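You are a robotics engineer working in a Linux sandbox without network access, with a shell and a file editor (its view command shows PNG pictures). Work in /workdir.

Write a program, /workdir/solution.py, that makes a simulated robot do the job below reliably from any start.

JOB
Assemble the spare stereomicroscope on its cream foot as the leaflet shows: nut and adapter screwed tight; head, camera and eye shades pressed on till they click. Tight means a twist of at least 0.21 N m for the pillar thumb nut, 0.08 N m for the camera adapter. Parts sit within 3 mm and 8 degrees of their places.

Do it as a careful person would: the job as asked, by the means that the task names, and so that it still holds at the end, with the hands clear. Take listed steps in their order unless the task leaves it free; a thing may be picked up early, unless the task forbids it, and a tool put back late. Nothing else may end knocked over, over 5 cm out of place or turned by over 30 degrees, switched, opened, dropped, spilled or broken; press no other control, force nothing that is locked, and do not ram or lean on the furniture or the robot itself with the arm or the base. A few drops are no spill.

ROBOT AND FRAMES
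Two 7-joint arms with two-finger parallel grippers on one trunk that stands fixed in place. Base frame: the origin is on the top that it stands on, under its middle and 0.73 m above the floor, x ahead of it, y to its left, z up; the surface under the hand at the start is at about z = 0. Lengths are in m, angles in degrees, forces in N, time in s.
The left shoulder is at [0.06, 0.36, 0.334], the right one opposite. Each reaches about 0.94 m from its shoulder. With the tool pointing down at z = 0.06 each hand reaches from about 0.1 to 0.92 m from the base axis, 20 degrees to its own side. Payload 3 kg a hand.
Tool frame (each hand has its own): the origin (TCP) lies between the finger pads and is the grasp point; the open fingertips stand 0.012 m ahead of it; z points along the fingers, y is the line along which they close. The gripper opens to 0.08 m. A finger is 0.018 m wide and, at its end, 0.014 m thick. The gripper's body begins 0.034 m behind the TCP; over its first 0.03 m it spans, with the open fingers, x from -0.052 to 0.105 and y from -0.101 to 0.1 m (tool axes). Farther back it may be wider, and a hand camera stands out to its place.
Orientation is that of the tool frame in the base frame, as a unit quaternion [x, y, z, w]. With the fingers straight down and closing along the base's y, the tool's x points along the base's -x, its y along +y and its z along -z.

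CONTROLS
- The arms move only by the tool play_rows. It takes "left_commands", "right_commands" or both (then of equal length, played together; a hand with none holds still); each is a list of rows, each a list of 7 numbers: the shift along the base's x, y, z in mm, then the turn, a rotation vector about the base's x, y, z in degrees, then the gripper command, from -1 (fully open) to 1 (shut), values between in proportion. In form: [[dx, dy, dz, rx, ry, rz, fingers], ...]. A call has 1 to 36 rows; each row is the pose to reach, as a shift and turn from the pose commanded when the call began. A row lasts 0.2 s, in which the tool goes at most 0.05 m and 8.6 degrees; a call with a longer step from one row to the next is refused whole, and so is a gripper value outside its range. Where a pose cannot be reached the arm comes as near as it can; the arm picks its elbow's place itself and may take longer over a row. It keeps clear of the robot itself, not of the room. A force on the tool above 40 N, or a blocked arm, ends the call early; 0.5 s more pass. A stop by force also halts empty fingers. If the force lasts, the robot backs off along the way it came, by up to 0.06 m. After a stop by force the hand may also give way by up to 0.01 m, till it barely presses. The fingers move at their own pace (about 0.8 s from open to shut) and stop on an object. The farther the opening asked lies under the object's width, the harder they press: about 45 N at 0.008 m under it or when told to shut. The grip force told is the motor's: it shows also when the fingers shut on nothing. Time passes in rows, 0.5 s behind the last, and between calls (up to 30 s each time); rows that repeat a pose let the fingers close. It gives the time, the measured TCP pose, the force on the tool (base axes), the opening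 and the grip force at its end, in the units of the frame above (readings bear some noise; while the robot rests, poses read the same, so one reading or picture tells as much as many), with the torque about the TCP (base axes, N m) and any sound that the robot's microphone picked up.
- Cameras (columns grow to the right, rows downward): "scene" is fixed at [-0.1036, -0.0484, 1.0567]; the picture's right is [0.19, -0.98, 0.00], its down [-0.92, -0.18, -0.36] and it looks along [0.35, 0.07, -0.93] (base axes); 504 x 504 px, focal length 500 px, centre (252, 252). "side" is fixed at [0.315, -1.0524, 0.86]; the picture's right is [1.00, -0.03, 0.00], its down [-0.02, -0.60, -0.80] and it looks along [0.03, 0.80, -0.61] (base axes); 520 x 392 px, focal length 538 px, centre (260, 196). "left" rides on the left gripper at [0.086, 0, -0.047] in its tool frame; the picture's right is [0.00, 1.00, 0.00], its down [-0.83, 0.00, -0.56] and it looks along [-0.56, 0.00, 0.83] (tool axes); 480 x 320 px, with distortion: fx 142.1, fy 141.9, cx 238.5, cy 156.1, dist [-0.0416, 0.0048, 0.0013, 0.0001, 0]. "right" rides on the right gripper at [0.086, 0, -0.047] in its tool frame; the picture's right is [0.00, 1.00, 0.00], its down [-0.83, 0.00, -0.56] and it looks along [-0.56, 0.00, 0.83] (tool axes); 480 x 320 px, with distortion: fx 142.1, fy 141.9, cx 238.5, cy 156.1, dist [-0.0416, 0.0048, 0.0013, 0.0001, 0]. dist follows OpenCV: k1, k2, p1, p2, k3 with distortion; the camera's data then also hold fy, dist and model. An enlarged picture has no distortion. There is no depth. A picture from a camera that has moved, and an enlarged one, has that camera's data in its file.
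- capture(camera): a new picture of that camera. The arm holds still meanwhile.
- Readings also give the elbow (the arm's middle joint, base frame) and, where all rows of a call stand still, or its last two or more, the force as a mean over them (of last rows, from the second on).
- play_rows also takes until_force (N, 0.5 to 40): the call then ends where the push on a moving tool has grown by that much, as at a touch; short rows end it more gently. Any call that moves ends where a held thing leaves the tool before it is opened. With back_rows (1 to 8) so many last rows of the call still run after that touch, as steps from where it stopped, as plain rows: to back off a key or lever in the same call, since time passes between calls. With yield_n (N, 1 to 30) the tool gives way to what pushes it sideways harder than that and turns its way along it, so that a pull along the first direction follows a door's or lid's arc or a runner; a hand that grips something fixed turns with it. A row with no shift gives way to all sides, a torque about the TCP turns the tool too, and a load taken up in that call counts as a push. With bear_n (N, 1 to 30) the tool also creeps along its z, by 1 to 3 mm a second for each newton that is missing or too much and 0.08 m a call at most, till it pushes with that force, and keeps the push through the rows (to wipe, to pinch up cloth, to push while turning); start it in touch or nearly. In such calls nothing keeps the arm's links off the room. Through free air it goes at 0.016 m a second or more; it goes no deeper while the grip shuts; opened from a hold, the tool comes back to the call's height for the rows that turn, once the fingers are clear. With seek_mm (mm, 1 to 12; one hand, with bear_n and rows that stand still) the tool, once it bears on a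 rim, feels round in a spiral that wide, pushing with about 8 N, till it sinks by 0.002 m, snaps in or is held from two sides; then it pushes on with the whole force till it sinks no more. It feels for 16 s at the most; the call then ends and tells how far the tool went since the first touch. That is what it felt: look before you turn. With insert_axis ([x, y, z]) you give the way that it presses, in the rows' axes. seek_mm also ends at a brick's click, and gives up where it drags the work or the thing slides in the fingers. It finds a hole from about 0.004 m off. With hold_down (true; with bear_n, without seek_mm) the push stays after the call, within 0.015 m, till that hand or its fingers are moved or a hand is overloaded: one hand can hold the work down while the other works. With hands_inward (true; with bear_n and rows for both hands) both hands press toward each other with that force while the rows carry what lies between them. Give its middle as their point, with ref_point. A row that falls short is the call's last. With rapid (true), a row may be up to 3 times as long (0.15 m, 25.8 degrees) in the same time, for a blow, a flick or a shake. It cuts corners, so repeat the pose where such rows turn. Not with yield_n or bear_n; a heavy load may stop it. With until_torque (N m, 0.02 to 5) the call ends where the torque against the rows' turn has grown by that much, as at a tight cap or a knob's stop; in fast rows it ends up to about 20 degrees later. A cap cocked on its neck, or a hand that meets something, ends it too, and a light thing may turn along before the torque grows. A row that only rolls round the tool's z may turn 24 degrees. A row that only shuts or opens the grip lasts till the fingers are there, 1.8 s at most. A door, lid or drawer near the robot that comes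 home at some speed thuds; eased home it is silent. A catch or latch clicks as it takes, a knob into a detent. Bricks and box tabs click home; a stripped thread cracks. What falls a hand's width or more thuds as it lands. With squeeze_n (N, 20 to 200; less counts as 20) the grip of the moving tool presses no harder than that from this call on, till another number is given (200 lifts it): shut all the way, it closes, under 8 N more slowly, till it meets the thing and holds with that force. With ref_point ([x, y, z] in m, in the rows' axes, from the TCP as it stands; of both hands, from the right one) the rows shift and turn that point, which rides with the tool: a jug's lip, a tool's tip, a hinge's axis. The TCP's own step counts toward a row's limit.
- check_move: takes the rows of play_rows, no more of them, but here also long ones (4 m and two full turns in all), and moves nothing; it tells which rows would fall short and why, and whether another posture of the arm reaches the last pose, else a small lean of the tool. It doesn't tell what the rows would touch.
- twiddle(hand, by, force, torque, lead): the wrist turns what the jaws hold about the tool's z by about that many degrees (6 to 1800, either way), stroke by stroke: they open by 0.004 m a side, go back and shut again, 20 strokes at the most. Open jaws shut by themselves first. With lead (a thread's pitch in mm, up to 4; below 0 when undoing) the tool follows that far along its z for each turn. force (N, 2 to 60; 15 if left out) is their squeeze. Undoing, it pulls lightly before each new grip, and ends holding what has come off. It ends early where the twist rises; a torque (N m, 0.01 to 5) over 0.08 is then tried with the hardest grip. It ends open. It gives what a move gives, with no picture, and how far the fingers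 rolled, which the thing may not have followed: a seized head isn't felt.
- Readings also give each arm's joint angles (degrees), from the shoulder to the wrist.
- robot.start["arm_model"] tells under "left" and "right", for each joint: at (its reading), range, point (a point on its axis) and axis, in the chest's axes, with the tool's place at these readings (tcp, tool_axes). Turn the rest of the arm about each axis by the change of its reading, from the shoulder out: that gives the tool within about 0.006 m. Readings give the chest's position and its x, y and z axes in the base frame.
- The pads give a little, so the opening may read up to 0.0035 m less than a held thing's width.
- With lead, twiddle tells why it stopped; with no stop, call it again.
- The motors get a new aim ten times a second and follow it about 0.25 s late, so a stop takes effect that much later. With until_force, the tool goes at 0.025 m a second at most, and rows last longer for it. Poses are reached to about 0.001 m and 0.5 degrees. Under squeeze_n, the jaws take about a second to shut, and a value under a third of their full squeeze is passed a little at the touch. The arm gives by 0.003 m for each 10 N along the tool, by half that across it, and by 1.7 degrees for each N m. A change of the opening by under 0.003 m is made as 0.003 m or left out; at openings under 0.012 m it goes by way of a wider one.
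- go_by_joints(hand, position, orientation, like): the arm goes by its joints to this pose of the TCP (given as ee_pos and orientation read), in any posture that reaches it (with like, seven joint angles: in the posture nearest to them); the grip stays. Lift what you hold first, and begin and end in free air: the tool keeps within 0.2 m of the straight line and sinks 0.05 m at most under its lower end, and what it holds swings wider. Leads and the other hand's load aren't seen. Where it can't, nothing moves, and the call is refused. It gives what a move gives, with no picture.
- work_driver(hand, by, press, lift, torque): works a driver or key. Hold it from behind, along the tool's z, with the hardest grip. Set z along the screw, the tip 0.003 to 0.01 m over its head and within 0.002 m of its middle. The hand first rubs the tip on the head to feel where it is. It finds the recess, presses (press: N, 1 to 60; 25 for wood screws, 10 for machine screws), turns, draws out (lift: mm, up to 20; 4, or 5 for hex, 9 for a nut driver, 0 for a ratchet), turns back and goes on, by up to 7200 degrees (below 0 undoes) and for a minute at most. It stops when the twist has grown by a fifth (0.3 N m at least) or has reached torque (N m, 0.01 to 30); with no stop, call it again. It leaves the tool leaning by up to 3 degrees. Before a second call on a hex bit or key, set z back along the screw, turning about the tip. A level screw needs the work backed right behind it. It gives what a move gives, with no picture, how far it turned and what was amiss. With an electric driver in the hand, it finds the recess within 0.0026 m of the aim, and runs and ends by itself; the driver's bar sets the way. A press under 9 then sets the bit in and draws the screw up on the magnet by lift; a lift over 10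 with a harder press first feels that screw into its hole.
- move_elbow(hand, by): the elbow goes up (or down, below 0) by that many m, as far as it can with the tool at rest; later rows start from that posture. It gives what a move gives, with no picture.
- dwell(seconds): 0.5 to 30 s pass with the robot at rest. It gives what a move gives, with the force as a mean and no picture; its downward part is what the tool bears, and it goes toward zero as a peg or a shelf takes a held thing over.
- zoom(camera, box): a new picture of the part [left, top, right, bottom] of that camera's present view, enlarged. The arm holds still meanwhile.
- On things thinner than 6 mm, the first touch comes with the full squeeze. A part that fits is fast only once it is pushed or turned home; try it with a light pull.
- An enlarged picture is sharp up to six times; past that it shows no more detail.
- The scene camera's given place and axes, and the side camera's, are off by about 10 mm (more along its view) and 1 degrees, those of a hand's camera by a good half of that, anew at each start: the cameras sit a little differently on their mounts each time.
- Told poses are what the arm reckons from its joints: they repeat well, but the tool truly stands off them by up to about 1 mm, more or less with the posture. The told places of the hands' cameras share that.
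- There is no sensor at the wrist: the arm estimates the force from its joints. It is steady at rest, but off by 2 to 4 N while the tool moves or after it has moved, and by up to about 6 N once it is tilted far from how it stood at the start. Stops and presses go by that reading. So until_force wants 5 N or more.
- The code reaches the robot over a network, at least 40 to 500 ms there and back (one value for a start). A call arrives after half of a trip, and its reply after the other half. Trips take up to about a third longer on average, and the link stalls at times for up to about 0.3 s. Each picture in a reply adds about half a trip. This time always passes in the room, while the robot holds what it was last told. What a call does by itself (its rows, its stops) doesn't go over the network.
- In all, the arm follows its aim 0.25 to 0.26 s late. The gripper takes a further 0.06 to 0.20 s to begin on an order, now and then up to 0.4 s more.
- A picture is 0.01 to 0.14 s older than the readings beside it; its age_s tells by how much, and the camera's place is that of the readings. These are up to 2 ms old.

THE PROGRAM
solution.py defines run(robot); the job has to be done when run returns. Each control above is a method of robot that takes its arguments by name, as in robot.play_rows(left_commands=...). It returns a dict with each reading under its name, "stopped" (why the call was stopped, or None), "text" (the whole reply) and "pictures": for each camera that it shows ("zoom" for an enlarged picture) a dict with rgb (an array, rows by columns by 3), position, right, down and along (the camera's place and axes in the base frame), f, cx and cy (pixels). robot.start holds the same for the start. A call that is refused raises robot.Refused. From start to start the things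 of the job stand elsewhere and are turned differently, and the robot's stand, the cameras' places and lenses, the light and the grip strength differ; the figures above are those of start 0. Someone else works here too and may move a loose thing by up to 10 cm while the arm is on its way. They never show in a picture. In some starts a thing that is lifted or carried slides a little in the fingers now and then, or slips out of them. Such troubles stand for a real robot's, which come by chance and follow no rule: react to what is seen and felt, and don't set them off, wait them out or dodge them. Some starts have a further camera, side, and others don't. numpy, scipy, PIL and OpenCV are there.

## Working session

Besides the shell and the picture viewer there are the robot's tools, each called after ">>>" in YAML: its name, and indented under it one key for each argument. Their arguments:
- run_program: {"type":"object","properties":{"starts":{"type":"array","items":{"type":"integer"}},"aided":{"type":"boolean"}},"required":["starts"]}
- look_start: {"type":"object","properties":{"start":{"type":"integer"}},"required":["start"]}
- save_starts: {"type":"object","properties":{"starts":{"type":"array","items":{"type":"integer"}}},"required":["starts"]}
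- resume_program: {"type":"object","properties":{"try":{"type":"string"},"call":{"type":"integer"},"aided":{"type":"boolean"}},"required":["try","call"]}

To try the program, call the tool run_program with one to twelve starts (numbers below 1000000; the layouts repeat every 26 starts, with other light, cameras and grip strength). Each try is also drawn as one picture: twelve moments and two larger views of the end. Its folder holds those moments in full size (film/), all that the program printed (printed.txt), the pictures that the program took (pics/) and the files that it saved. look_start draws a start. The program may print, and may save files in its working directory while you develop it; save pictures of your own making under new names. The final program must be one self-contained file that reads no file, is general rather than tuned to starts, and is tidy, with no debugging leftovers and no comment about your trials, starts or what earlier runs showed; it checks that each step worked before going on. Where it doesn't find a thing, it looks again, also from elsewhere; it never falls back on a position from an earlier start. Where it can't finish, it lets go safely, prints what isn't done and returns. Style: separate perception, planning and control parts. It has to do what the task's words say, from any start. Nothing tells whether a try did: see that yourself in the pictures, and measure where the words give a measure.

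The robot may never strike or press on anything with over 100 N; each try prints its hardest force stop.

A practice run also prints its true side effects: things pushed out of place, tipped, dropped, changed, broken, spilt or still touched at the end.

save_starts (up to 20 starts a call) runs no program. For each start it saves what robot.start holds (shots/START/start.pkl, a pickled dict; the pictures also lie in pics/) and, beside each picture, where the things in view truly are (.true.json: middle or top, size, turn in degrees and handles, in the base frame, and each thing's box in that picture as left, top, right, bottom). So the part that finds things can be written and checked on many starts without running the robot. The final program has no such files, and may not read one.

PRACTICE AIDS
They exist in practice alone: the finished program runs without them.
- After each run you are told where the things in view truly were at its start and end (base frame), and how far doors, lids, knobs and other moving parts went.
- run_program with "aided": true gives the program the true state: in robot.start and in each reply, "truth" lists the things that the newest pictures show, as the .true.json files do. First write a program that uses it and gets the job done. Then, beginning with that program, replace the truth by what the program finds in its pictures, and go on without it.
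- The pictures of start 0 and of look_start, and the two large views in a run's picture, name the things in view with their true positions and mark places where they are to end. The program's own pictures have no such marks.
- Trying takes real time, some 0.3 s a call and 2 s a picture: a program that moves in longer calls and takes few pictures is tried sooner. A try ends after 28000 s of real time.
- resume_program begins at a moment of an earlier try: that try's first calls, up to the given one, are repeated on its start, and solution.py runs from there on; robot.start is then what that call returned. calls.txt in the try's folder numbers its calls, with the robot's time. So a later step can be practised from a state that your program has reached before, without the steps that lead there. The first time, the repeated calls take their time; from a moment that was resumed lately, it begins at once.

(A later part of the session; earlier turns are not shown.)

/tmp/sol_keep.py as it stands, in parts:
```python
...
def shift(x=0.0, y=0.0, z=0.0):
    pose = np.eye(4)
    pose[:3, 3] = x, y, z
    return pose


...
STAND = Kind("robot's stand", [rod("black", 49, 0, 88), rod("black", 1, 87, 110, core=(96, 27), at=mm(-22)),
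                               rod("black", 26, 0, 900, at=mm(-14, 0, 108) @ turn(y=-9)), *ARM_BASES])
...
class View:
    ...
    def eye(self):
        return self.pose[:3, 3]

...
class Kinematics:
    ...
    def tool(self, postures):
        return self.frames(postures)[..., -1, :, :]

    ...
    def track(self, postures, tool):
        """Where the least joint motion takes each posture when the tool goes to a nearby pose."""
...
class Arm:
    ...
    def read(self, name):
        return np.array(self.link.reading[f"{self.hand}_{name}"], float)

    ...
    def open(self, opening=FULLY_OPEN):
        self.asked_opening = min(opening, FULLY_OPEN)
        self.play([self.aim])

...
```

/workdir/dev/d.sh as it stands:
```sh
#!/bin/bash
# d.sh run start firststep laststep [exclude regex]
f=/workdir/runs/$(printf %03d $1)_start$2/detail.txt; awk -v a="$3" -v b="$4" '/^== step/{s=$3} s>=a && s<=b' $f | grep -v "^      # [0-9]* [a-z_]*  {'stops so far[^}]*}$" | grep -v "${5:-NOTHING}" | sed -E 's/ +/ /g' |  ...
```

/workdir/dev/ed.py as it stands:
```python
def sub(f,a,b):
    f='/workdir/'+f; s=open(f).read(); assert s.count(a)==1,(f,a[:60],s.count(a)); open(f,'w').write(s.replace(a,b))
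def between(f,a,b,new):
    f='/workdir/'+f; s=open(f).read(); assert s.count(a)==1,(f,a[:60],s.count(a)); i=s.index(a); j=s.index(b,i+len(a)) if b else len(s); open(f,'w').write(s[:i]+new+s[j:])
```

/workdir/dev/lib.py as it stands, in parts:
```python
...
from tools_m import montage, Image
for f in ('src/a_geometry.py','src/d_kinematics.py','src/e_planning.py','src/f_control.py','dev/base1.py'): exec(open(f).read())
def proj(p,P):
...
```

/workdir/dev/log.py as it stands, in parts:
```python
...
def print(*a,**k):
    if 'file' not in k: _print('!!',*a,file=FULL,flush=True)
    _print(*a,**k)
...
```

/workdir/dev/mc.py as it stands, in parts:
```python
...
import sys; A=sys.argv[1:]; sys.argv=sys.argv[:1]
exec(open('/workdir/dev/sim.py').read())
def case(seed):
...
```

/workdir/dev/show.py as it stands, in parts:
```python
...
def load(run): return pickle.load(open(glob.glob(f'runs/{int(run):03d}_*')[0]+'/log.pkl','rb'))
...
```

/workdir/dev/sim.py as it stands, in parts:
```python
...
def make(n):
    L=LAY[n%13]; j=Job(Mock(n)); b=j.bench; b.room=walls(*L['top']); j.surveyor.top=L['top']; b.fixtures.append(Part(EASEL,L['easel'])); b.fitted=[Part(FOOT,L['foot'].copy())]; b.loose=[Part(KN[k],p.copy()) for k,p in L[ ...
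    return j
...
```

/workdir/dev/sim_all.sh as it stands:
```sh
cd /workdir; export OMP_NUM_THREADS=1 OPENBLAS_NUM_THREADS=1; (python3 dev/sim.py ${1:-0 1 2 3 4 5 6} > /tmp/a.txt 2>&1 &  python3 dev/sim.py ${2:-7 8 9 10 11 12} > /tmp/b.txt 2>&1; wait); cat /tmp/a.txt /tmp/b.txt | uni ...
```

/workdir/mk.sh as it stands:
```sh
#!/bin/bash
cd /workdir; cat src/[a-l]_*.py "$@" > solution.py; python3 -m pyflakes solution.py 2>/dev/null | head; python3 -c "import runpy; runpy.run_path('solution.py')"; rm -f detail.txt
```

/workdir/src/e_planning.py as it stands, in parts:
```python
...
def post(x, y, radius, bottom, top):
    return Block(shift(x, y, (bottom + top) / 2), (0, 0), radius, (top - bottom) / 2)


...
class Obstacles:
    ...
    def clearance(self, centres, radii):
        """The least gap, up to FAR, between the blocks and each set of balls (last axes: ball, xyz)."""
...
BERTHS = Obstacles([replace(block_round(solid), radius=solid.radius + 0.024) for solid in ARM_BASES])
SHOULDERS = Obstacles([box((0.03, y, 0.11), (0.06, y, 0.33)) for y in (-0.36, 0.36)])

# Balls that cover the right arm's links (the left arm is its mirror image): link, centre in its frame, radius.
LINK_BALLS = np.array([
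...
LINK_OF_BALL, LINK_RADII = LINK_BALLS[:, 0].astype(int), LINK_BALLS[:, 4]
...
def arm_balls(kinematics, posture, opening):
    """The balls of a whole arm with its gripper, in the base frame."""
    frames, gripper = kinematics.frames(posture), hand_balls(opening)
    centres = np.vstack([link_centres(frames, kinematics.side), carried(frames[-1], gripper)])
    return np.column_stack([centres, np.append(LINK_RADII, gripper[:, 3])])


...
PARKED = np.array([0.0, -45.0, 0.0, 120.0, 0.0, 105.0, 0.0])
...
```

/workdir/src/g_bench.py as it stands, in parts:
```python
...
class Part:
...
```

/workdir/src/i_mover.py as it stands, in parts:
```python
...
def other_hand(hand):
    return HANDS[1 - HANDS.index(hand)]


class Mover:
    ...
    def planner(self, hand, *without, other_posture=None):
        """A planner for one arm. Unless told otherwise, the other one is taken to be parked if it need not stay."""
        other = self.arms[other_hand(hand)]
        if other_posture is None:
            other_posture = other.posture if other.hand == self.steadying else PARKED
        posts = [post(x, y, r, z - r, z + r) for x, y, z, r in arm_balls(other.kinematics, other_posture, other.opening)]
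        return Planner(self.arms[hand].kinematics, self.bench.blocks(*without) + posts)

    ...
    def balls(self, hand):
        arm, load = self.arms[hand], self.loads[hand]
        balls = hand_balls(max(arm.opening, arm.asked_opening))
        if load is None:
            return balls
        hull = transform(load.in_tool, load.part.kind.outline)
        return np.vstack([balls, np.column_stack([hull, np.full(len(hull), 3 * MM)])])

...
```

```bash
cd /workdir; export OMP_NUM_THREADS=1 OPENBLAS_NUM_THREADS=1; ./mk.sh; grep -h "would meet" runs/0*/detail.txt | sed -E 's/.*\{//' | cut -c1-10 | sort | uniq -c; grep -l "would meet" runs/0*/detail.txt; cat > dev/t_x.py <<'E'
import sys; sys.argv=sys.argv[:1]
exec(open('/workdir/dev/sim.py').read())
j=make(0)
def report(hand,q,drop):
    k=j.mover.arms[hand].kinematics; o=j.mover.arms[other_hand(hand)].kinematics; q=np.array(q,float); T=k.tool(q); Q=q[None]
    for d in np.linspace(0,1,10): Q,_=k.track(Q,shift(*np.multiply(drop,d))@T)
    print(hand,Q[0].round(),k.tool(Q[0])[:3,3].round(3),k.tool(Q[0])[:3,2].round(2))
    A=arm_balls(k,Q[0],.045); B=arm_balls(o,PARKED,.08)
    D=np.linalg.norm(A[:,None,:3]-B[None,:,:3],axis=-1)-A[:,None,3]-B[None,:,3]
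    for i in np.argsort(D.min(1))[:3]: print('   other arm: ball',i,'link',LINK_OF_BALL[i] if i<23 else 'hand',A[i].round(3),'vs',D[i].argmin(),round(D[i].min()*1000))
    for name,blocks in (('pole',Part(STAND,np.eye(4)).blocks[:3]),('bases',Part(STAND,np.eye(4)).blocks[3:])):
        O=Obstacles(blocks); O.FAR=.2; c=O.clearance(A[8:,None,:3],A[8:,3:]); i=c.argmin()+8; print('  ',name,i,A[i].round(3),round(c.min()*1000))
    D=np.linalg.norm(A[17:,None,:3]-A[None,:10,:3],axis=-1)-A[17:,None,3]-A[None,:10,3]; print('   self',round(D.min()*1000))
report('right',[28,59,63,95,-57,80,-177],(0,0,-.08))
report('left',[66,23,23,135,43,-1,-63],(0,0,-.087))
report('left',[43,35,34,116,-25,24,-193],(0,0,0))
E
python3 dev/t_x.py
```

```text
      6 'left hand
     13 'right han
runs/031_start1/detail.txt
runs/040_start4/detail.txt
runs/041_start6/detail.txt
runs/042_start11/detail.txt
runs/042_start8/detail.txt
right [  31.   66.   57.   93.  -62.   75. -176.] [0.22 0.24 0.04] [ 0.07 -0.26 -0.96]
   other arm: ball 17 link 4 [0.17 0.19 0.26 0.06] vs 3 41
   other arm: ball 20 link 5 [0.21 0.3  0.28 0.05] vs 1 42
   other arm: ball 21 link 5 [0.21 0.28 0.21 0.05] vs 0 58
   pole 17 [0.17 0.19 0.26 0.06] 177
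   bases 58 [0.2  0.33 0.07 0.02] 46
   self 274
left [ 58.  40.  31. 130.  41. -13. -69.] [ 0.12 -0.2   0.02] [-0.11 -0.42 -0.9 ]
   other arm: ball 17 link 4 [ 0.02 -0.12  0.23  0.06] vs 2 77
   other arm: ball 16 link 4 [ 0.04 -0.1   0.3   0.04] vs 2 79
   other arm: ball 20 link 5 [ 0.14 -0.1   0.25  0.05] vs 2 106
   pole 18 [ 0.07 -0.07  0.2   0.06] 29
   bases 81 [ 0.09 -0.21  0.02  0.  ] 60
   self 251
left [  43.   35.   34.  116.  -25.   24. -193.] [ 0.19 -0.27  0.12] [-0.08 -0.24 -0.97]
   other arm: ball 58 link hand [ 0.17 -0.34  0.19  0.02] vs 0 30
   other arm: ball 21 link 5 [ 0.2  -0.22  0.3   0.05] vs 2 47
   other arm: ball 17 link 4 [ 0.13 -0.13  0.3   0.06] vs 2 54
   pole 17 [ 0.13 -0.13  0.3   0.06] 130
   bases 58 [ 0.17 -0.34  0.19  0.02] 33
   self 265
```

```bash
cd /workdir; export OMP_NUM_THREADS=1 OPENBLAS_NUM_THREADS=1; cat > /tmp/e1.py <<'E'
exec(open('/workdir/dev/ed.py').read())
f='src/i_mover.py'
sub(f,'''        posts = [post(x, y, r, z - r, z + r) for x, y, z, r in arm_balls(other.kinematics, other_posture, other.opening)]
''','''        balls = arm_balls(other.kinematics, other_posture, other.opening)
        balls[np.flatnonzero(LINK_OF_BALL == 0), 3] += SHOULDER_BERTH
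        posts = [post(x, y, r, z - r, z + r) for x, y, z, r in balls]
''')
f='src/e_planning.py'
sub(f,'''for y in (-0.36, 0.36)])
''','''for y in (-0.36, 0.36)])
SHOULDER_BERTH = 0.02       # what it keeps besides between one arm and the other's shoulder
''')
E
python3 /tmp/e1.py; ./mk.sh; bash dev/sim_all.sh; ./mk.sh dev/log.py
```

```text
0 stageR1 stageL1 stageR3 stop R3 focusL1 pillaR1 focusR2 focusL3 lightL0 zoom L2 zoom L1 binocL0 camerL7 HOLDR1/38/90 camerR1 eyepiL0 eyepiL1 eye sL1 eye sL2 resets 56 rows 2087 15 s
1 stageR6 stageR2 stageR2 stop L4 focusR2 pillaR2 focusR2 focusR2 lightL0 zoom L2 zoom L3 binocL0 camerR6 HOLDL2/-38/90 camerR3 eyepiL0 eyepiR0 eye sR1 eye sL2 resets 79 rows 2115 21 s
2 stageR1 stageL2 stageL12 stop R4 focusL2 pillaL1 focusL2 focusL3 lightL1 zoom L3 zoom R2 binocL1 camerR6 HOLDR2/38/90 camerL0 eyepiL1 eyepiR1 eye sR1 eye sR2 resets 79 rows 2023 27 s
3 stageR2 stageR3 stageL4 stop R5 focusL1 pillaR1 focusL2 focusL9r focusL2 lightL0 zoom R3 zoom R1 binocL1 camerL4 HOLDL2/-38/90 camerL6 eyepiL1 eyepiR3 eye sR1 eye sL2 resets 76 rows 2289 28 s
4 stageL1 stageR1 stageL1 stop R3 focusR5 pillaL6 focusL5 focusR4 lightR1 zoom L2 zoom R7 binocL2 camerL6r camerL5 HOLDR2/-38/90 camerR0 eyepiL0 eyepiL6 eye sR2 eye sR2 resets 84 rows 2518 25 s
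5 stageR7 stageL1 stageL2 stop L3 focusR1 pillaR0 focusL2 focusL13r focusR4 lightL4 zoom L0 zoom R1 binocL8r binocL0 camerR5 HOLDR2/38/90 camerL0 eyepiL2 eyepiR3 eye sL1 eye sL4 resets 77 rows 2317 70 s
6 stageR1 stageR2 stageR2 stop L3 focusR1 pillaR0 focusR3 focusL6 lightL0 zoom L4 zoom R0 binocR8r binocR4 camerR10r camerR11 HOLDL2/-38/90 camerL0 eyepiL1 eyepiR0 eye sL0 eye sR0 resets 79 rows 2246 32 s
7 stageL8r stageL2 stageR7 binocR4r stageL9 stop R4 focusL1 pillaL0 focusL1 focusL4 lightL1 zoom L1 zoom R4 binocR1 camerL6 HOLDL1/-38/90 camerL0 eyepiR0 eyepiR0 eye sR1 eye sR2 resets 77 rows 2349 31 s
8 stageL4 stageL2 stageR2 stop R4 focusR2 pillaR1 focusL1 focusL3 lightR0 zoom L0 zoom L7 binocL0 camerR11r camerR3 HOLDL2/-38/90 camerL1 eyepiL0 eyepiR2 eye sL1 eye sL6 resets 72 rows 2342 26 s
9 stageR2 stageR4r stageR2 stageR10 stop R4 focusL1 pillaL1 focusR1 focusR1 lightL4 zoom L0 zoom R6 binocL2 camerL6 HOLDL1/-38/90 camerL3 eyepiL1 eyepiR2 eye sR1 eye sR0 resets 77 rows 2258 16 s
eyepiece: the left arm has no free way
10 stageL2 stageL2 stageR2 stop R4 focusR1 pillaL0 focusR4 focusR2 lightR1 zoom L0 zoom L0 binocL2 camerR10 HOLDL4/-38/90 camerL4 eyepiL2 eyepiL5 eyepiR9 eye sR1 eye sR4 resets 79 rows 2016 39 s
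11 stageR1 stageR3 stageR5r stageR10 stop R4 focusL1 pillaR0 focusR1 focusR3 lightR0 zoom L2 zoom L1 binocR1 camerR6 HOLDL2/-38/90 camerL1 eyepiL0 eyepiL3 eye sR1 eye sL8 resets 86 rows 2526 37 s
12 stageL2 stageR2 stageL6 stop L3 focusR2 pillaR2 focusL4 focusL2 lightR1 zoom L0 zoom L1 binocL1 camerR7 HOLDR1/38/90 camerR4 eyepiR0 eyepiR2 eye sR0 eye sR0 resets 63 rows 2152 19 s
```

>>> run_program:
  starts: [33,35,36,26,28,30]

```text
start 33: the program ran to its end; ended at 1615 s after 767 calls; force stops 1, the hardest at 40 N; side effects: none; picture: runs/045_start33/film.png
truly, at the start (base frame, m): microscope foot middle [0.384, 0.158, 0.076], turned -88.0 degrees; stage disc middle [0.123, 0.473, 0.005], turned -55.0 degrees; stage clip middle [0.148, 0.251, 0.009], turned 140.0 degrees; stage clip middle [0.176, 0.351, 0.009], turned -164.0 degrees; stop collar middle [0.199, 0.073, 0.012], turned -87.0 degrees; focus arm middle [0.536, 0.491, 0.024], turned -179.0 degrees; blue focus wheel middle [0.217, 0.209, 0.01], turned -86.0 degrees; blue focus wheel middle [0.444, 0.432, 0.01], turned 91.0 degrees; yellow-banded light ring middle [0.426, -0.062, 0.018], turned 88.0 degrees; zoom objective middle [0.265, 0.026, 0.044], turned -103.0 degrees; ribbed zoom ring middle [0.062, -0.098, 0.01], turned 67.0 degrees; eyepiece middle [0.484, -0.208, 0.025], turned 161.0 degrees; eyepiece middle [0.359, -0.021, 0.025], turned 125.0 degrees; pillar thumb nut middle [0.435, 0.536, 0.01], turned 9.0 degrees; binocular head middle [0.276, 0.325, 0.035], turned 137.0 degrees; camera adapter middle [0.198, -0.036, 0.015], turned 70.0 degrees
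truly, at the end (base frame, m): microscope foot middle [0.384, 0.158, 0.076], turned -88.0 degrees; stage disc middle [0.357, 0.157, 0.021], turned 83.0 degrees; stage clip middle [0.366, 0.121, 0.029], turned 93.0 degrees; stage clip middle [0.364, 0.193, 0.029], turned -87.0 degrees; stop collar middle [0.441, 0.16, 0.078], turned -88.0 degrees; focus arm middle [0.393, 0.159, 0.114], turned -89.0 degrees; blue focus wheel middle [0.441, 0.193, 0.116], turned 1.0 degrees; blue focus wheel middle [0.442, 0.128, 0.116], turned -179.0 degrees; yellow-banded light ring middle [0.357, 0.158, 0.12], turned 46.0 degrees; zoom objective middle [0.357, 0.157, 0.138], turned 169.0 degrees; ribbed zoom ring middle [0.357, 0.158, 0.158], turned -96.0 degrees; eyepiece middle [0.324, 0.126, 0.236], turned 160.0 degrees; eyepiece middle [0.323, 0.186, 0.236], turned -133.0 degrees; pillar thumb nut middle [0.441, 0.16, 0.147], turned -147.0 degrees; binocular head middle [0.35, 0.157, 0.203], turned -88.0 degrees; camera adapter middle [0.37, 0.158, 0.229], turned -146.0 degrees
stage clip: the stage clip is not where it was
The microscope is assembled.
calls 767 t 1614.5 cpu 114

start 35: the program ran to its end; ended at 1402 s after 694 calls; force stops 0; side effects: none; picture: runs/045_start35/film.png
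truly, at the start (base frame, m): microscope foot middle [0.375, -0.086, 0.076], turned -97.0 degrees; stage disc middle [0.352, 0.063, 0.005], turned 87.0 degrees; stage clip middle [0.211, 0.322, 0.009], turned -24.0 degrees; stage clip middle [0.101, 0.083, 0.009], turned -17.0 degrees; stop collar middle [0.162, -0.007, 0.012], turned -38.0 degrees; focus arm middle [0.426, 0.225, 0.024], turned -19.0 degrees; blue focus wheel middle [0.337, 0.396, 0.01], turned 27.0 degrees; blue focus wheel middle [0.54, 0.267, 0.01], turned 82.0 degrees; yellow-banded light ring middle [0.142, -0.214, 0.018], turned 89.0 degrees; zoom objective middle [0.185, -0.115, 0.044], turned 20.0 degrees; ribbed zoom ring middle [0.176, -0.445, 0.01], turned 40.0 degrees; eyepiece middle [0.5, -0.336, 0.025], turned -180.0 degrees; eyepiece middle [0.42, -0.336, 0.025], turned 101.0 degrees; pillar thumb nut middle [0.439, -0.21, 0.01], turned -148.0 degrees; binocular head middle [0.325, -0.274, 0.035], turned -155.0 degrees; camera adapter middle [0.363, -0.403, 0.015], turned -96.0 degrees
truly, at the end (base frame, m): microscope foot middle [0.375, -0.086, 0.076], turned -97.0 degrees; stage disc middle [0.349, -0.083, 0.021], turned 80.0 degrees; stage clip middle [0.36, -0.048, 0.029], turned -97.0 degrees; stage clip middle [0.352, -0.12, 0.029], turned 84.0 degrees; stop collar middle [0.432, -0.093, 0.078], turned -96.0 degrees; focus arm middle [0.384, -0.088, 0.114], turned -96.0 degrees; blue focus wheel middle [0.435, -0.061, 0.116], turned -6.0 degrees; blue focus wheel middle [0.428, -0.125, 0.116], turned -6.0 degrees; yellow-banded light ring middle [0.347, -0.084, 0.12], turned 176.0 degrees; zoom objective middle [0.347, -0.084, 0.138], turned -61.0 degrees; ribbed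 zoom ring middle [0.347, -0.084, 0.158], turned -146.0 degrees; eyepiece middle [0.318, -0.05, 0.236], turned 83.0 degrees; eyepiece middle [0.311, -0.11, 0.236], turned 66.0 degrees; pillar thumb nut middle [0.432, -0.093, 0.147], turned -176.0 degrees; binocular head middle [0.341, -0.083, 0.203], turned -97.0 degrees; camera adapter middle [0.36, -0.086, 0.229], turned 142.0 degrees
stage clip: the stage clip sits -1 mm high and 14 degrees off
The microscope is assembled.
calls 694 t 1402.2 cpu 87

start 36: the program ran to its end; ended at 1343 s after 652 calls; force stops 0; side effects: none; picture: runs/045_start36/film.png
truly, at the start (base frame, m): microscope foot middle [0.295, -0.072, 0.076], turned -89.0 degrees; stage disc middle [0.149, -0.026, 0.005], turned 161.0 degrees; stage clip middle [0.253, 0.212, 0.009], turned -109.0 degrees; stage clip middle [0.376, 0.049, 0.009], turned 80.0 degrees; stop collar middle [0.298, 0.307, 0.012], turned -53.0 degrees; focus arm middle [0.438, 0.269, 0.024], turned -132.0 degrees; blue focus wheel middle [0.431, -0.007, 0.01], turned 88.0 degrees; blue focus wheel middle [0.146, 0.204, 0.01], turned -176.0 degrees; yellow-banded light ring middle [0.3, 0.127, 0.018], turned -76.0 degrees; zoom objective middle [0.364, -0.354, 0.044], turned 127.0 degrees; ribbed zoom ring middle [0.458, -0.267, 0.01], turned 97.0 degrees; eyepiece middle [0.109, -0.109, 0.025], turned 112.0 degrees; eyepiece middle [0.265, -0.335, 0.025], turned -150.0 degrees; pillar thumb nut middle [0.468, -0.186, 0.01], turned -72.0 degrees; binocular head middle [0.276, -0.226, 0.035], turned -95.0 degrees; camera adapter middle [0.52, -0.38, 0.015], turned -156.0 degrees
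truly, at the end (base frame, m): microscope foot middle [0.295, -0.072, 0.076], turned -90.0 degrees; stage disc middle [0.268, -0.072, 0.021], turned -93.0 degrees; stage clip middle [0.276, -0.036, 0.029], turned -88.0 degrees; stage clip middle [0.277, -0.109, 0.029], turned 90.0 degrees; stop collar middle [0.352, -0.072, 0.078], turned 90.0 degrees; focus arm middle [0.304, -0.071, 0.114], turned -91.0 degrees; blue focus wheel middle [0.352, -0.104, 0.116], turned -1.0 degrees; blue focus wheel middle [0.353, -0.039, 0.116], turned 179.0 degrees; yellow-banded light ring middle [0.269, -0.071, 0.12], turned -23.0 degrees; zoom objective middle [0.269, -0.072, 0.138], turned 38.0 degrees; ribbed zoom ring middle [0.269, -0.072, 0.158], turned 7.0 degrees; eyepiece middle [0.235, -0.042, 0.236], turned 124.0 degrees; eyepiece middle [0.236, -0.102, 0.236], turned -92.0 degrees; pillar thumb nut middle [0.352, -0.072, 0.147], turned 129.0 degrees; binocular head middle [0.262, -0.072, 0.203], turned -90.0 degrees; camera adapter middle [0.282, -0.072, 0.229], turned -164.0 degrees
eyepiece: the left arm has no free way
The microscope is assembled.
calls 652 t 1342.5 cpu 112

start 26: the program ran to its end; ended at 1356 s after 635 calls; force stops 0; side effects: none; picture: runs/045_start26/film.png
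truly, at the start (base frame, m): microscope foot middle [0.371, 0.078, 0.076], turned -73.0 degrees; stage disc middle [0.323, 0.276, 0.005], turned 160.0 degrees; stage clip middle [0.454, 0.213, 0.009], turned 159.0 degrees; stage clip middle [0.402, 0.358, 0.009], turned -118.0 degrees; stop collar middle [0.403, 0.27, 0.012], turned -174.0 degrees; focus arm middle [0.448, 0.479, 0.024], turned -96.0 degrees; blue focus wheel middle [0.335, 0.396, 0.01], turned 88.0 degrees; blue focus wheel middle [0.258, 0.377, 0.01], turned 79.0 degrees; yellow-banded light ring middle [0.198, -0.097, 0.018], turned 168.0 degrees; zoom objective middle [0.211, -0.288, 0.044], turned 174.0 degrees; ribbed zoom ring middle [0.323, -0.235, 0.01], turned -22.0 degrees; eyepiece middle [0.196, 0.0, 0.025], turned 167.0 degrees; eyepiece middle [0.431, -0.185, 0.025], turned -43.0 degrees; pillar thumb nut middle [0.227, 0.194, 0.01], turned 163.0 degrees; binocular head middle [0.295, -0.129, 0.035], turned -80.0 degrees; camera adapter middle [0.12, -0.105, 0.015], turned 119.0 degrees
truly, at the end (base frame, m): microscope foot middle [0.371, 0.078, 0.076], turned -73.0 degrees; stage disc middle [0.346, 0.07, 0.021], turned -93.0 degrees; stage clip middle [0.343, 0.107, 0.029], turned -73.0 degrees; stage clip middle [0.364, 0.038, 0.029], turned 107.0 degrees; stop collar middle [0.426, 0.095, 0.078], turned 107.0 degrees; focus arm middle [0.38, 0.08, 0.114], turned -72.0 degrees; blue focus wheel middle [0.436, 0.064, 0.116], turned 18.0 degrees; blue focus wheel middle [0.416, 0.125, 0.116], turned 18.0 degrees; yellow-banded light ring middle [0.345, 0.069, 0.12], turned -177.0 degrees; zoom objective middle [0.345, 0.069, 0.138], turned 72.0 degrees; ribbed zoom ring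 middle [0.345, 0.069, 0.158], turned 11.0 degrees; eyepiece middle [0.304, 0.089, 0.236], turned -71.0 degrees; eyepiece middle [0.322, 0.031, 0.236], turned -114.0 degrees; pillar thumb nut middle [0.426, 0.094, 0.147], turned 38.0 degrees; binocular head middle [0.339, 0.068, 0.203], turned -73.0 degrees; camera adapter middle [0.357, 0.073, 0.229], turned -148.0 degrees
The microscope is assembled.
calls 635 t 1356.2 cpu 82

start 28: the program ran to its end; ended at 1625 s after 675 calls; force stops 0; side effects: none; picture: runs/045_start28/film.png
truly, at the start (base frame, m): microscope foot middle [0.374, 0.145, 0.076], turned -88.0 degrees; stage disc middle [0.198, 0.2, 0.005], turned 8.0 degrees; stage clip middle [0.217, 0.402, 0.009], turned -122.0 degrees; stage clip middle [0.492, 0.44, 0.009], turned 49.0 degrees; stop collar middle [0.249, 0.297, 0.012], turned -51.0 degrees; focus arm middle [0.373, 0.377, 0.024], turned -109.0 degrees; blue focus wheel middle [0.265, 0.475, 0.01], turned 3.0 degrees; blue focus wheel middle [0.399, 0.472, 0.01], turned 170.0 degrees; yellow-banded light ring middle [0.294, -0.129, 0.018], turned -18.0 degrees; zoom objective middle [0.127, -0.176, 0.044], turned -17.0 degrees; ribbed zoom ring middle [0.155, 0.024, 0.01], turned 63.0 degrees; eyepiece middle [0.511, -0.084, 0.025], turned -102.0 degrees; eyepiece middle [0.377, -0.253, 0.025], turned -145.0 degrees; pillar thumb nut middle [0.355, 0.534, 0.01], turned 12.0 degrees; binocular head middle [0.369, -0.016, 0.035], turned -14.0 degrees; camera adapter middle [0.44, -0.231, 0.015], turned -174.0 degrees
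truly, at the end (base frame, m): microscope foot middle [0.374, 0.145, 0.076], turned -87.0 degrees; stage disc middle [0.347, 0.145, 0.021], turned -110.0 degrees; stage clip middle [0.354, 0.18, 0.029], turned -87.0 degrees; stage clip middle [0.357, 0.108, 0.029], turned 93.0 degrees; stop collar middle [0.431, 0.148, 0.078], turned -87.0 degrees; focus arm middle [0.383, 0.145, 0.114], turned -87.0 degrees; blue focus wheel middle [0.429, 0.18, 0.116], turned -177.0 degrees; blue focus wheel middle [0.433, 0.116, 0.116], turned -177.0 degrees; yellow-banded light ring middle [0.347, 0.143, 0.12], turned -75.0 degrees; zoom objective middle [0.346, 0.143, 0.138], turned -30.0 degrees; ribbed zoom ring middle [0.346, 0.144, 0.158], turned -160.0 degrees; eyepiece middle [0.314, 0.112, 0.236], turned -99.0 degrees; eyepiece middle [0.312, 0.172, 0.236], turned -125.0 degrees; pillar thumb nut middle [0.431, 0.148, 0.147], turned -169.0 degrees; binocular head middle [0.34, 0.143, 0.203], turned -87.0 degrees; camera adapter middle [0.359, 0.144, 0.229], turned 152.0 degrees
stop collar: the stop collar sits 3 mm high and 0 degrees off
The microscope is assembled.
calls 675 t 1624.7 cpu 98

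start 30: the program ran to its end; ended at 2594 s after 1208 calls; force stops 0; side effects: none; picture: runs/045_start30/film.png
truly, at the start (base frame, m): microscope foot middle [0.269, -0.023, 0.076], turned 97.0 degrees; stage disc middle [0.27, 0.142, 0.005], turned -82.0 degrees; stage clip middle [0.256, 0.215, 0.009], turned 165.0 degrees; stage clip middle [0.459, 0.098, 0.009], turned 35.0 degrees; stop collar middle [0.363, 0.211, 0.012], turned -17.0 degrees; focus arm middle [0.058, 0.146, 0.024], turned -131.0 degrees; blue focus wheel middle [0.431, -0.009, 0.01], turned 135.0 degrees; blue focus wheel middle [0.305, 0.348, 0.01], turned 147.0 degrees; yellow-banded light ring middle [0.405, -0.394, 0.018], turned -143.0 degrees; zoom objective middle [0.155, -0.168, 0.044], turned -35.0 degrees; ribbed zoom ring middle [0.192, -0.408, 0.01], turned -173.0 degrees; eyepiece middle [0.414, -0.288, 0.025], turned -59.0 degrees; eyepiece middle [0.138, -0.254, 0.025], turned -62.0 degrees; pillar thumb nut middle [0.118, 0.033, 0.01], turned 168.0 degrees; binocular head middle [0.303, -0.26, 0.035], turned -101.0 degrees; camera adapter middle [0.42, -0.08, 0.015], turned -56.0 degrees
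truly, at the end (base frame, m): microscope foot middle [0.269, -0.023, 0.076], turned 97.0 degrees; stage disc middle [0.296, -0.02, 0.021], turned -75.0 degrees; stage clip middle [0.284, 0.015, 0.029], turned -82.0 degrees; stage clip middle [0.293, -0.057, 0.029], turned 98.0 degrees; stop collar middle [0.213, -0.03, 0.078], turned -83.0 degrees; focus arm middle [0.261, -0.025, 0.114], turned 96.0 degrees; blue focus wheel middle [0.209, 0.002, 0.116], turned -174.0 degrees; blue focus wheel middle [0.216, -0.062, 0.116], turned -174.0 degrees; yellow-banded light ring middle [0.296, -0.021, 0.12], turned -12.0 degrees; zoom objective middle [0.296, -0.021, 0.138], turned -56.0 degrees; ribbed zoom ring middle [0.296, -0.021, 0.158], turned -149.0 degrees; eyepiece middle [0.324, 0.014, 0.236], turned 155.0 degrees; eyepiece middle [0.138, -0.254, 0.025], turned -62.0 degrees; pillar thumb nut middle [0.213, -0.03, 0.147], turned 125.0 degrees; binocular head middle [0.302, -0.02, 0.203], turned 99.0 degrees; camera adapter middle [0.283, -0.023, 0.229], turned -3.0 degrees
stop collar: the right arm was held up: stopped in row 5 (right hand): the held thing left the tool; the commanded pose is now the measured one
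eyepiece: the fingers met something on their way to the eyepiece
eyepiece: the fingers met something on their way to the eyepiece
eyepiece: the fingers met something on their way to the eyepiece
eyepiece: the fingers met something on their way to the eyepiece
eyepiece: the fingers met something on their way to the eyepiece
eyepiece: the fingers met something on their way to the eyepiece
eyepiece: the fingers met something on their way to the eyepiece
eyepiece: the fingers met something on their way to the eyepiece
eyepiece: the fingers met something on their way to the eyepiece
eyepiece: the fingers met something on their way to the eyepiece
eyepiece: the fingers met something on their way to the eyepiece
eyepiece: the fingers met something on their way to the eyepiece
Stopped: the eyepiece could not be fitted. Not fitted: eyepiece, eye shade, eye shade.
calls 1208 t 2593.5 cpu 458
```

```bash
cd /workdir; W=210 dev/d.sh 45 30 15 15 "v[0-9]* \(find_l\|bears\|find_ass\|find_fi\)\|^follow\|^loose\|ROUTE" | sed 's/out of reach, approached as far as the arm can//' | head -44; grep -n -B12 -A6 "stopped in.*force\|hardest" runs/045_start33/detail.txt | head -50 | sed -E 's/ +/ /g' | cut -c1-200
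```

```text
== step 15 eyepiece call 606 t 1544.2 foot [268.5 -23.3 97.3] head 2.1
 pick left [ 138. -254. 25.] up 1.00 grip [ 0. 0. 37. 0. 51. 0.] cost 5.8 3.2 0.0 [ 59. 39. 5. 103. 53. 65. 43.] [ 54. 34. -1. 76. -5. 127. -43.]
 # 613 play_rows {'left hand ': "row 7 (row 7: the arm would meet the robot's body; short by 0.005 m and 0.0 degrees)"}
 feel 613 8 HALT [ 0.6 0.1 -9.6 -0. -0.3 -0. ] [0.8 1.8 0.9]
 # 614 play_rows {'left hand ': "row 1 (row 1: the arm would meet the robot's body; short by 0.005 m and 0.0 degrees)"}
 feel 614 8 HALT [ 0.6 0.1 -9.8 -0. -0.3 -0. ] [0.8 1.8 1. ]
!! eyepiece: the fingers met something on their way to the eyepiece
 pick right [ 137. -253. 24.] up 1.00 grip [ 0. 0. 37. 0. 51. 0.] cost 9.2 4.3 0.4 [ 54. 5. -23. 159. 14. 67. 3.] [ 25. -10. 1. 140. 61. 73. 89.]
 # 665 play_rows {'right hand ': "row 7 (row 7: the arm would meet the robot's body; short by 0.004 m and 0.0 degrees)"}
 feel 665 8 HALT [ 0.3 -0. -8.9 0.4 -0.3 0.1] [1.1 1.2 0.5]
 # 666 play_rows {'right hand ': "row 1 (row 1: the arm would meet the robot's body; short by 0.004 m and 0.0 degrees)"}
 feel 666 8 HALT [ 0.3 -0.1 -8.9 0.4 -0.3 0.1] [1.1 1.2 0.6]
!! eyepiece: the fingers met something on their way to the eyepiece
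 pick left [ 138. -254. 25.] up 1.00 grip [ 0. 0. 37. 0. -25. 0.] cost 10.1 5.2 0.6 [ 35. 28. 42. 132. -0. 9. -49.] [ 34. 20. 4. 99. 32. 106. -153.]
 # 720 play_rows {'left hand ': "row 8 (row 8: the arm would meet the robot's body; short by 0.004 m and 0.0 degrees)"}
 feel 720 8 HALT [ 0.3 0.3 -4.2 0.3 -0.1 -0.1] [ 0. -0.4 1.7]
 # 721 play_rows {'left hand ': "row 1 (row 1: the arm would meet the robot's body; short by 0.004 m and 0.0 degrees)"}
 feel 721 8 HALT [ 0.2 0.2 -4.2 0.3 -0.1 -0.1] [ 0. -0.5 1.7]
!! eyepiece: the fingers met something on their way to the eyepiece
 pick right [ 137. -253. 24.] up 1.00 grip [ 0. 0. 37. 0. 51. 0.] cost 14.2 4.3 0.4 [ 53. 5. -22. 159. 14. 67. 3.] [ 25. -10. 1. 140. 61. 73. 89.]
 # 773 play_rows {'right hand ': "row 7 (row 7: the arm would meet the robot's body; short by 0.004 m and 0.0 degrees)"}
 feel 773 8 HALT [-0.5 1. -8.5 0.3 -0.1 -0.1] [0. 0.9 2.5]
 # 774 play_rows {'right hand ': "row 1 (row 1: the arm would meet the robot's body; short by 0.004 m and 0.0 degrees)"}
 feel 774 8 HALT [-0.4 1. -8.6 0.3 -0.1 -0.1] [0. 0.9 2.5]
!! eyepiece: the fingers met something on their way to the eyepiece
 pick left [ 138. -254. 25.] up 1.00 grip [ 0. 0. 37. 0. -25. 0.] cost 15.1 5.2 0.6 [ 35. 28. 42. 132. -0. 9. -49.] [ 34. 20. 4. 99. 32. 106. -153.]
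 # 829 play_rows {'left hand ': "row 8 (row 8: the arm would meet the robot's body; short by 0.006 m and 0.0 degrees)"}
 feel 829 8 HALT [ 0.3 -0.1 -5.7 -0.1 -0.1 -0.1] [0.2 0. 1.4]
 # 830 play_rows {'left hand ': "row 2 (row 2: the arm would meet the robot's body; short by 0.006 m and 0.0 degrees)"}
 feel 830 8 HALT [ 0.4 -0. -5.7 -0.1 -0.1 -0.1] [0.3 0. 1.4]
!! eyepiece: the fingers met something on their way to the eyepiece
 pick right [ 137. -254. 24.] up 1.00 grip [ 0. 0. 37. 0. 51. 0.] cost 19.3 4.3 0.4 [ 53. 5. -22. 159. 14. 67. 3.] [ 25. -10. 1. 140. 61. 73. 89.]
 # 880 play_rows {'right hand ': "row 7 (row 7: the arm would meet the robot's body; short by 0.005 m and 0.0 degrees)"}
 feel 880 8 HALT [-0.1 -0.1 -8. -0.1 -0.4 -0.1] [-1.8 -0.9 1.8]
 # 881 play_rows {'right hand ': "row 1 (row 1: the arm would meet the robot's body; short by 0.004 m and 0.0 degrees)"}
 feel 881 8 HALT [-0.3 -0. -8.2 -0.1 -0.4 -0.1] [-1.8 -0.9 1.7]
!! eyepiece: the fingers met something on their way to the eyepiece
 pick left [ 137. -254. 25.] up 1.00 grip [ 0. 0. 37. 0. -25. 0.] cost 20.1 5.2 0.6 [ 35. 28. 42. 132. -0. 9. -49.] [ 34. 20. 4. 99. 32. 106. -153.]
 # 933 play_rows {'left hand ': "row 8 (row 8: the arm would meet the robot's body; short by 0.005 m and 0.0 degrees)"}
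 feel 933 8 HALT [-0.2 0.4 -5.1 -0.2 -0.4 -0. ] [-0.7 0.7 1.5]
 # 934 play_rows {'left hand ': "row 2 (row 2: the arm would meet the robot's body; short by 0.005 m and 0.0 degrees)"}
 feel 934 8 HALT [-0.1 0.4 -5.2 -0.3 -0.3 0. ] [-0.7 0.6 1.5]
!! eyepiece: the fingers met something on their way to the eyepiece
 pick right [ 137. -254. 24.] up 1.00 grip [ 0. 0. 37. 0. 51. 0.] cost 24.2 4.3 0.4 [ 53. 5. -23. 159. 14. 67. 3.] [ 25. -10. 1. 140. 61. 73. 89.]
25- v24 bears_out stage disc [-0. 0. 0. -0. -0.1 -0. ] 0.97 col 0.96
26- feel 132 8 free [ 0.7 0.3 -0.3 -0.3 -0.2 -0.1] [ 0.2 -0.5 -0.4]
27- closed 133 54.4 30.8
28- ROUTE left True [ 13. 1. 20. 161. -45. 22. -56.] [ 21. 1. 13. 161. -45. 22. -57.]
29- v25 find_load stage disc [ 0.6 0.7 0.2 -0.1 -0.2 -0. ] 0.74 
30- v25 find_load stage disc [ 0.7 0.7 0.2 -0.2 -0.3 -0. ] 0.74 
31- v25 find_assembly assembly [-0.1 0.2 0.1 -0. 0. 0.1] 0.67 
32- v25 find_assembly assembly [-0.2 0.2 0.1 -0. 0. 0.2] 0.67 
33- v25 find_fitted microscope foot [-0. 0. 0.2 -0. 0. 0.1] 0.67 
34- v26 find_load stage disc [ 0.1 -0.1 0.1 -0. -0.1 -0. ] 0.68 
35- v26 find_load stage disc [ 3. -0.2 3.6 0. -18.2 0. ] 0.39 
36- v26 find_fitted microscope foot [ 0.2 0. -0.2 -0.1 0.1 -0.2] 0.61 
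37: # 142 play_rows stopped in row 6 (left hand): the force on the tool passed its limit at 40 N (the readings are from after the stop); the commanded pose is now the measured one {}
38- feel 142 7 HALT [ 0.2 0. 0.9 0. 0.1 -0.2] [-0.5 0.7 0.4]
39- feel 143 7 HALT [ 0.3 -0. 0.8 -0.1 0. -0.2] [-2.1 0.7 2. ]
40- v27 find_fitted microscope foot [-0.1 0.1 -0.1 -0.1 0.2 -0. ] 0.62 
41- v27 find_on_seat stage disc [ 0.1 -0.2 -0.9 0. -0.4 -0. ] 0.96 
42- v27 bears_out stage disc [-0. -0. -0. -0. 0. 0.] 0.95 col 0.94
43- ON SEAT stage disc [-0.4 -0.7 -0.9 0. -0.4 -0. ]
```

```bash
cd /workdir; cat dev/exp_probe.py; cat dev/t_probe3.py; python3 -c "
import pickle; d=pickle.load(open('dev/probe_data.pkl','rb')); print(type(d),len(d),d[0])"; W=230 dev/d.sh 40 4 15 15 "v[0-9]* \(find_l\|bears\|find_ass\|find_fi\)\|^follow\|^loose\|ROUTE" | sed 's/out of reach, approached as far as the arm can//' | head -12
```

```text
import pickle
def run(robot):
    link=Link(robot); bench=Bench(); m=Mover(link,bench); out=[]
    for arm in m.arms.values(): arm.move(shift(-0.04,0,0.14)@arm.aim)
    bench.room=[unseen(0.1)]+walls((0,-1),(0.72,0.6))
    rng=np.random.default_rng(1)
    for hand,by in (('right',0.36),('left',0.36),('left',-0.36)):
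        arm=m.arms[hand]; side=np.sign(by)
        for az in (-110,-85,-60,-30,0,30,60):
            a=az*side
            for lean,spin in ((45,0),(45,180),(70,0),(20,90),(45,90)):
                d=np.array([np.cos(np.radians(a)),np.sin(np.radians(a)),0]); heading_=np.clip(az,-60,30)*side
                R=turn(z=heading_)@turn(y=lean)@FINGERS_DOWN@turn(z=spin)
                high=shift(*(np.array([.06,by,.17])+d*.2+[.04,0,0]))@R
                if not m.visit(hand,[high,shift(.05,0,0)@high]): continue
                for k in range(3):
                    a2=a+rng.uniform(-12,12); d=np.array([np.cos(np.radians(a2)),np.sin(np.radians(a2)),0]); z=rng.uniform(0.016,0.04)
                    Rk=turn(z=rng.uniform(-15,15))@R
                    path=[shift(*(np.array([.06,by,z])+d*r))@Rk for r in np.arange(0.21,0.06,-0.005)]
                    rows=[[*(q-arm.aim)[:3,3]/MM,*rotation_between(arm.aim,q),-1] for q in path]
                    rep=robot.check_move(**{hand+'_commands':np.round(rows,3).tolist()})
                    out.append(dict(hand=hand,q=arm.posture,aim=arm.aim,path=path,text=rep['text'],open=arm.opening))
            arm.open(0.08 if az%60 else 0.03)
    pickle.dump(out,open('probe.pkl','wb')); print(len(out))
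exec(open('/workdir/dev/show.py').read().split("if __name__")[0])
import re
P=pickle.load(open('runs/033_start1/probe.pkl','rb'))+pickle.load(open('runs/032_start1/probe.pkl','rb')); st=pickle.load(open('shots/1/start.pkl','rb'))
K={h:Kinematics(h,st) for h in HANDS}
B=Part(STAND,np.eye(4)).blocks; base=Obstacles(B[3:]); base.FAR=.2
n=len(HAND_BALLS); rows=[]; data=[]
for p in P:
    m=re.search(r'\(row (\d+): ([^;]*);',p['text']); op=p.get('open',.08); hb=hand_balls(op)
    k=K[p['hand']]; pl=Planner(k,B)
    path=fine_path([p['aim'],p['path'][0]])[1:]; n0=len(path)-1; (Q,),(c,)=pl.foresee(p['q'][None],path+p['path'][1:]); Q=Q[:c]
    last=int(m[1])-1 if m else len(p['path'])
    for i in range(min(last+1,len(p['path']),len(Q)-n0)):
        if i==last and ('body' not in m[2] or i==0): continue
        q=Q[n0+i]; T=p['path'][i]; fr=k.frames(q); C=link_centres(fr,k.side); H=carried(T,hb)
        if abs(T[1,3])<.14: continue
        c=lambda o,s:float(o.clearance(H[s],hb[s,3]))*1000
        sel=LINK_OF_BALL>3; side=np.sign(T[1,3])
        data.append((i==last,T,op,q,p['hand']))
        rows.append((i==last,c(base,slice(n,None)),c(base,slice(0,n-3)),c(base,slice(n-3,n-1)),float(base.clearance(C[sel],LINK_RADII[sel]))*1000,op*1000,angle_between(T[:3,2],-UP),np.degrees(np.arctan2(side*T[1,3]-.36,T[0,3]-.06)),np.hypot(side*T[1,3]-.36,T[0,3]-.06)*1000,T[2,3]*1000,(p['hand']=='left')==(side>0)))
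pickle.dump(data,open('dev/probe_data.pkl','wb'))
R=np.array(rows); np.set_printoptions(precision=0)
print('stop finger body camera arm open lean az r z own')
S=R[(R[:,0]==1)&(R[:,1]<45)]; print(S[np.argsort(S[:,7])])
ok=R[R[:,0]==0]
for j,name in enumerate(('finger','body','camera','arm')): print(name,np.sort(ok[:,1+j])[:16])
<class 'list'> 3572 (False, array([[-0.49493166,  0.71420256, -0.49493166,  0.05900971],
       [ 0.50501747,  0.69993907,  0.50501747,  0.15000233],
       [ 0.70710678,  0.        , -0.70710678,  0.02764458],
       [ 0.        ,  0.        ,  0.        ,  1.        ]]), 0.08, array([ 94.99061055,  29.28120297,  -9.77532235, 133.47420406,
       113.34730028,  39.35510195,  25.96375742]), 'right')
== step 15 eyepiece call 2204 t 4905.8 foot [306.8 15.7 95.1] head 5.6
 pick left [ 137. -255. 25.] up 1.00 grip [ 0. 0. 37. 0. 51. 0.] cost 4.8 2.2 0.1 [ 76. 29. -3. 114. 74. 54. 47.] [ 50. 32. -2. 78. -8. 126. -47.]
 feel 2217 8 free [-0.7 0.2 0.5 -0.2 -0.1 -0.4] [1.7 2.5 3.1]
 closed 2218 27.9 33.2
!! eyepiece: DROP
 pick right [ 127. -268. 25.] up 1.00 grip [10. 0. 41. 0. 70. 0.] cost 7.3 0.9 1.0 [ 25. 4. 13. 161. 8. 85. 3.] [ 73. 57. -4. 71. -56. 95. -47.]
 # 2259 play_rows {'right hand ': "row 20 (row 20: the arm would meet the robot's body; short by 0.006 m and 1.0 degrees)"}
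!! eyepiece: the right arm was held up: right hand 
 pick left [ 127. -268. 25.] up 1.00 grip [ 8.7 0. 29.6 0. 60. 0. ] cost 9.3 1.2 0.3 [ 73. 33. -2. 112. 80. 60. 41.] [ 3. 25. 3. 123. 42. 81. 25.]
 # 2296 play_rows {'left hand ': "row 17 (row 17: the arm would meet the robot's body; short by 0.011 m and 1.0 degrees)"}
!! eyepiece: the left arm was held up: left hand 
 pick right [ 127. -268. 25.] up 1.00 grip [ 5.3 0. 39.2 0. 70. 0. ] cost 10.4 1.2 1.1 [ 24. 4. 15. 162. 8. 84. 3.] [ 73. 57. -5. 72. -55. 94. -47.]
```

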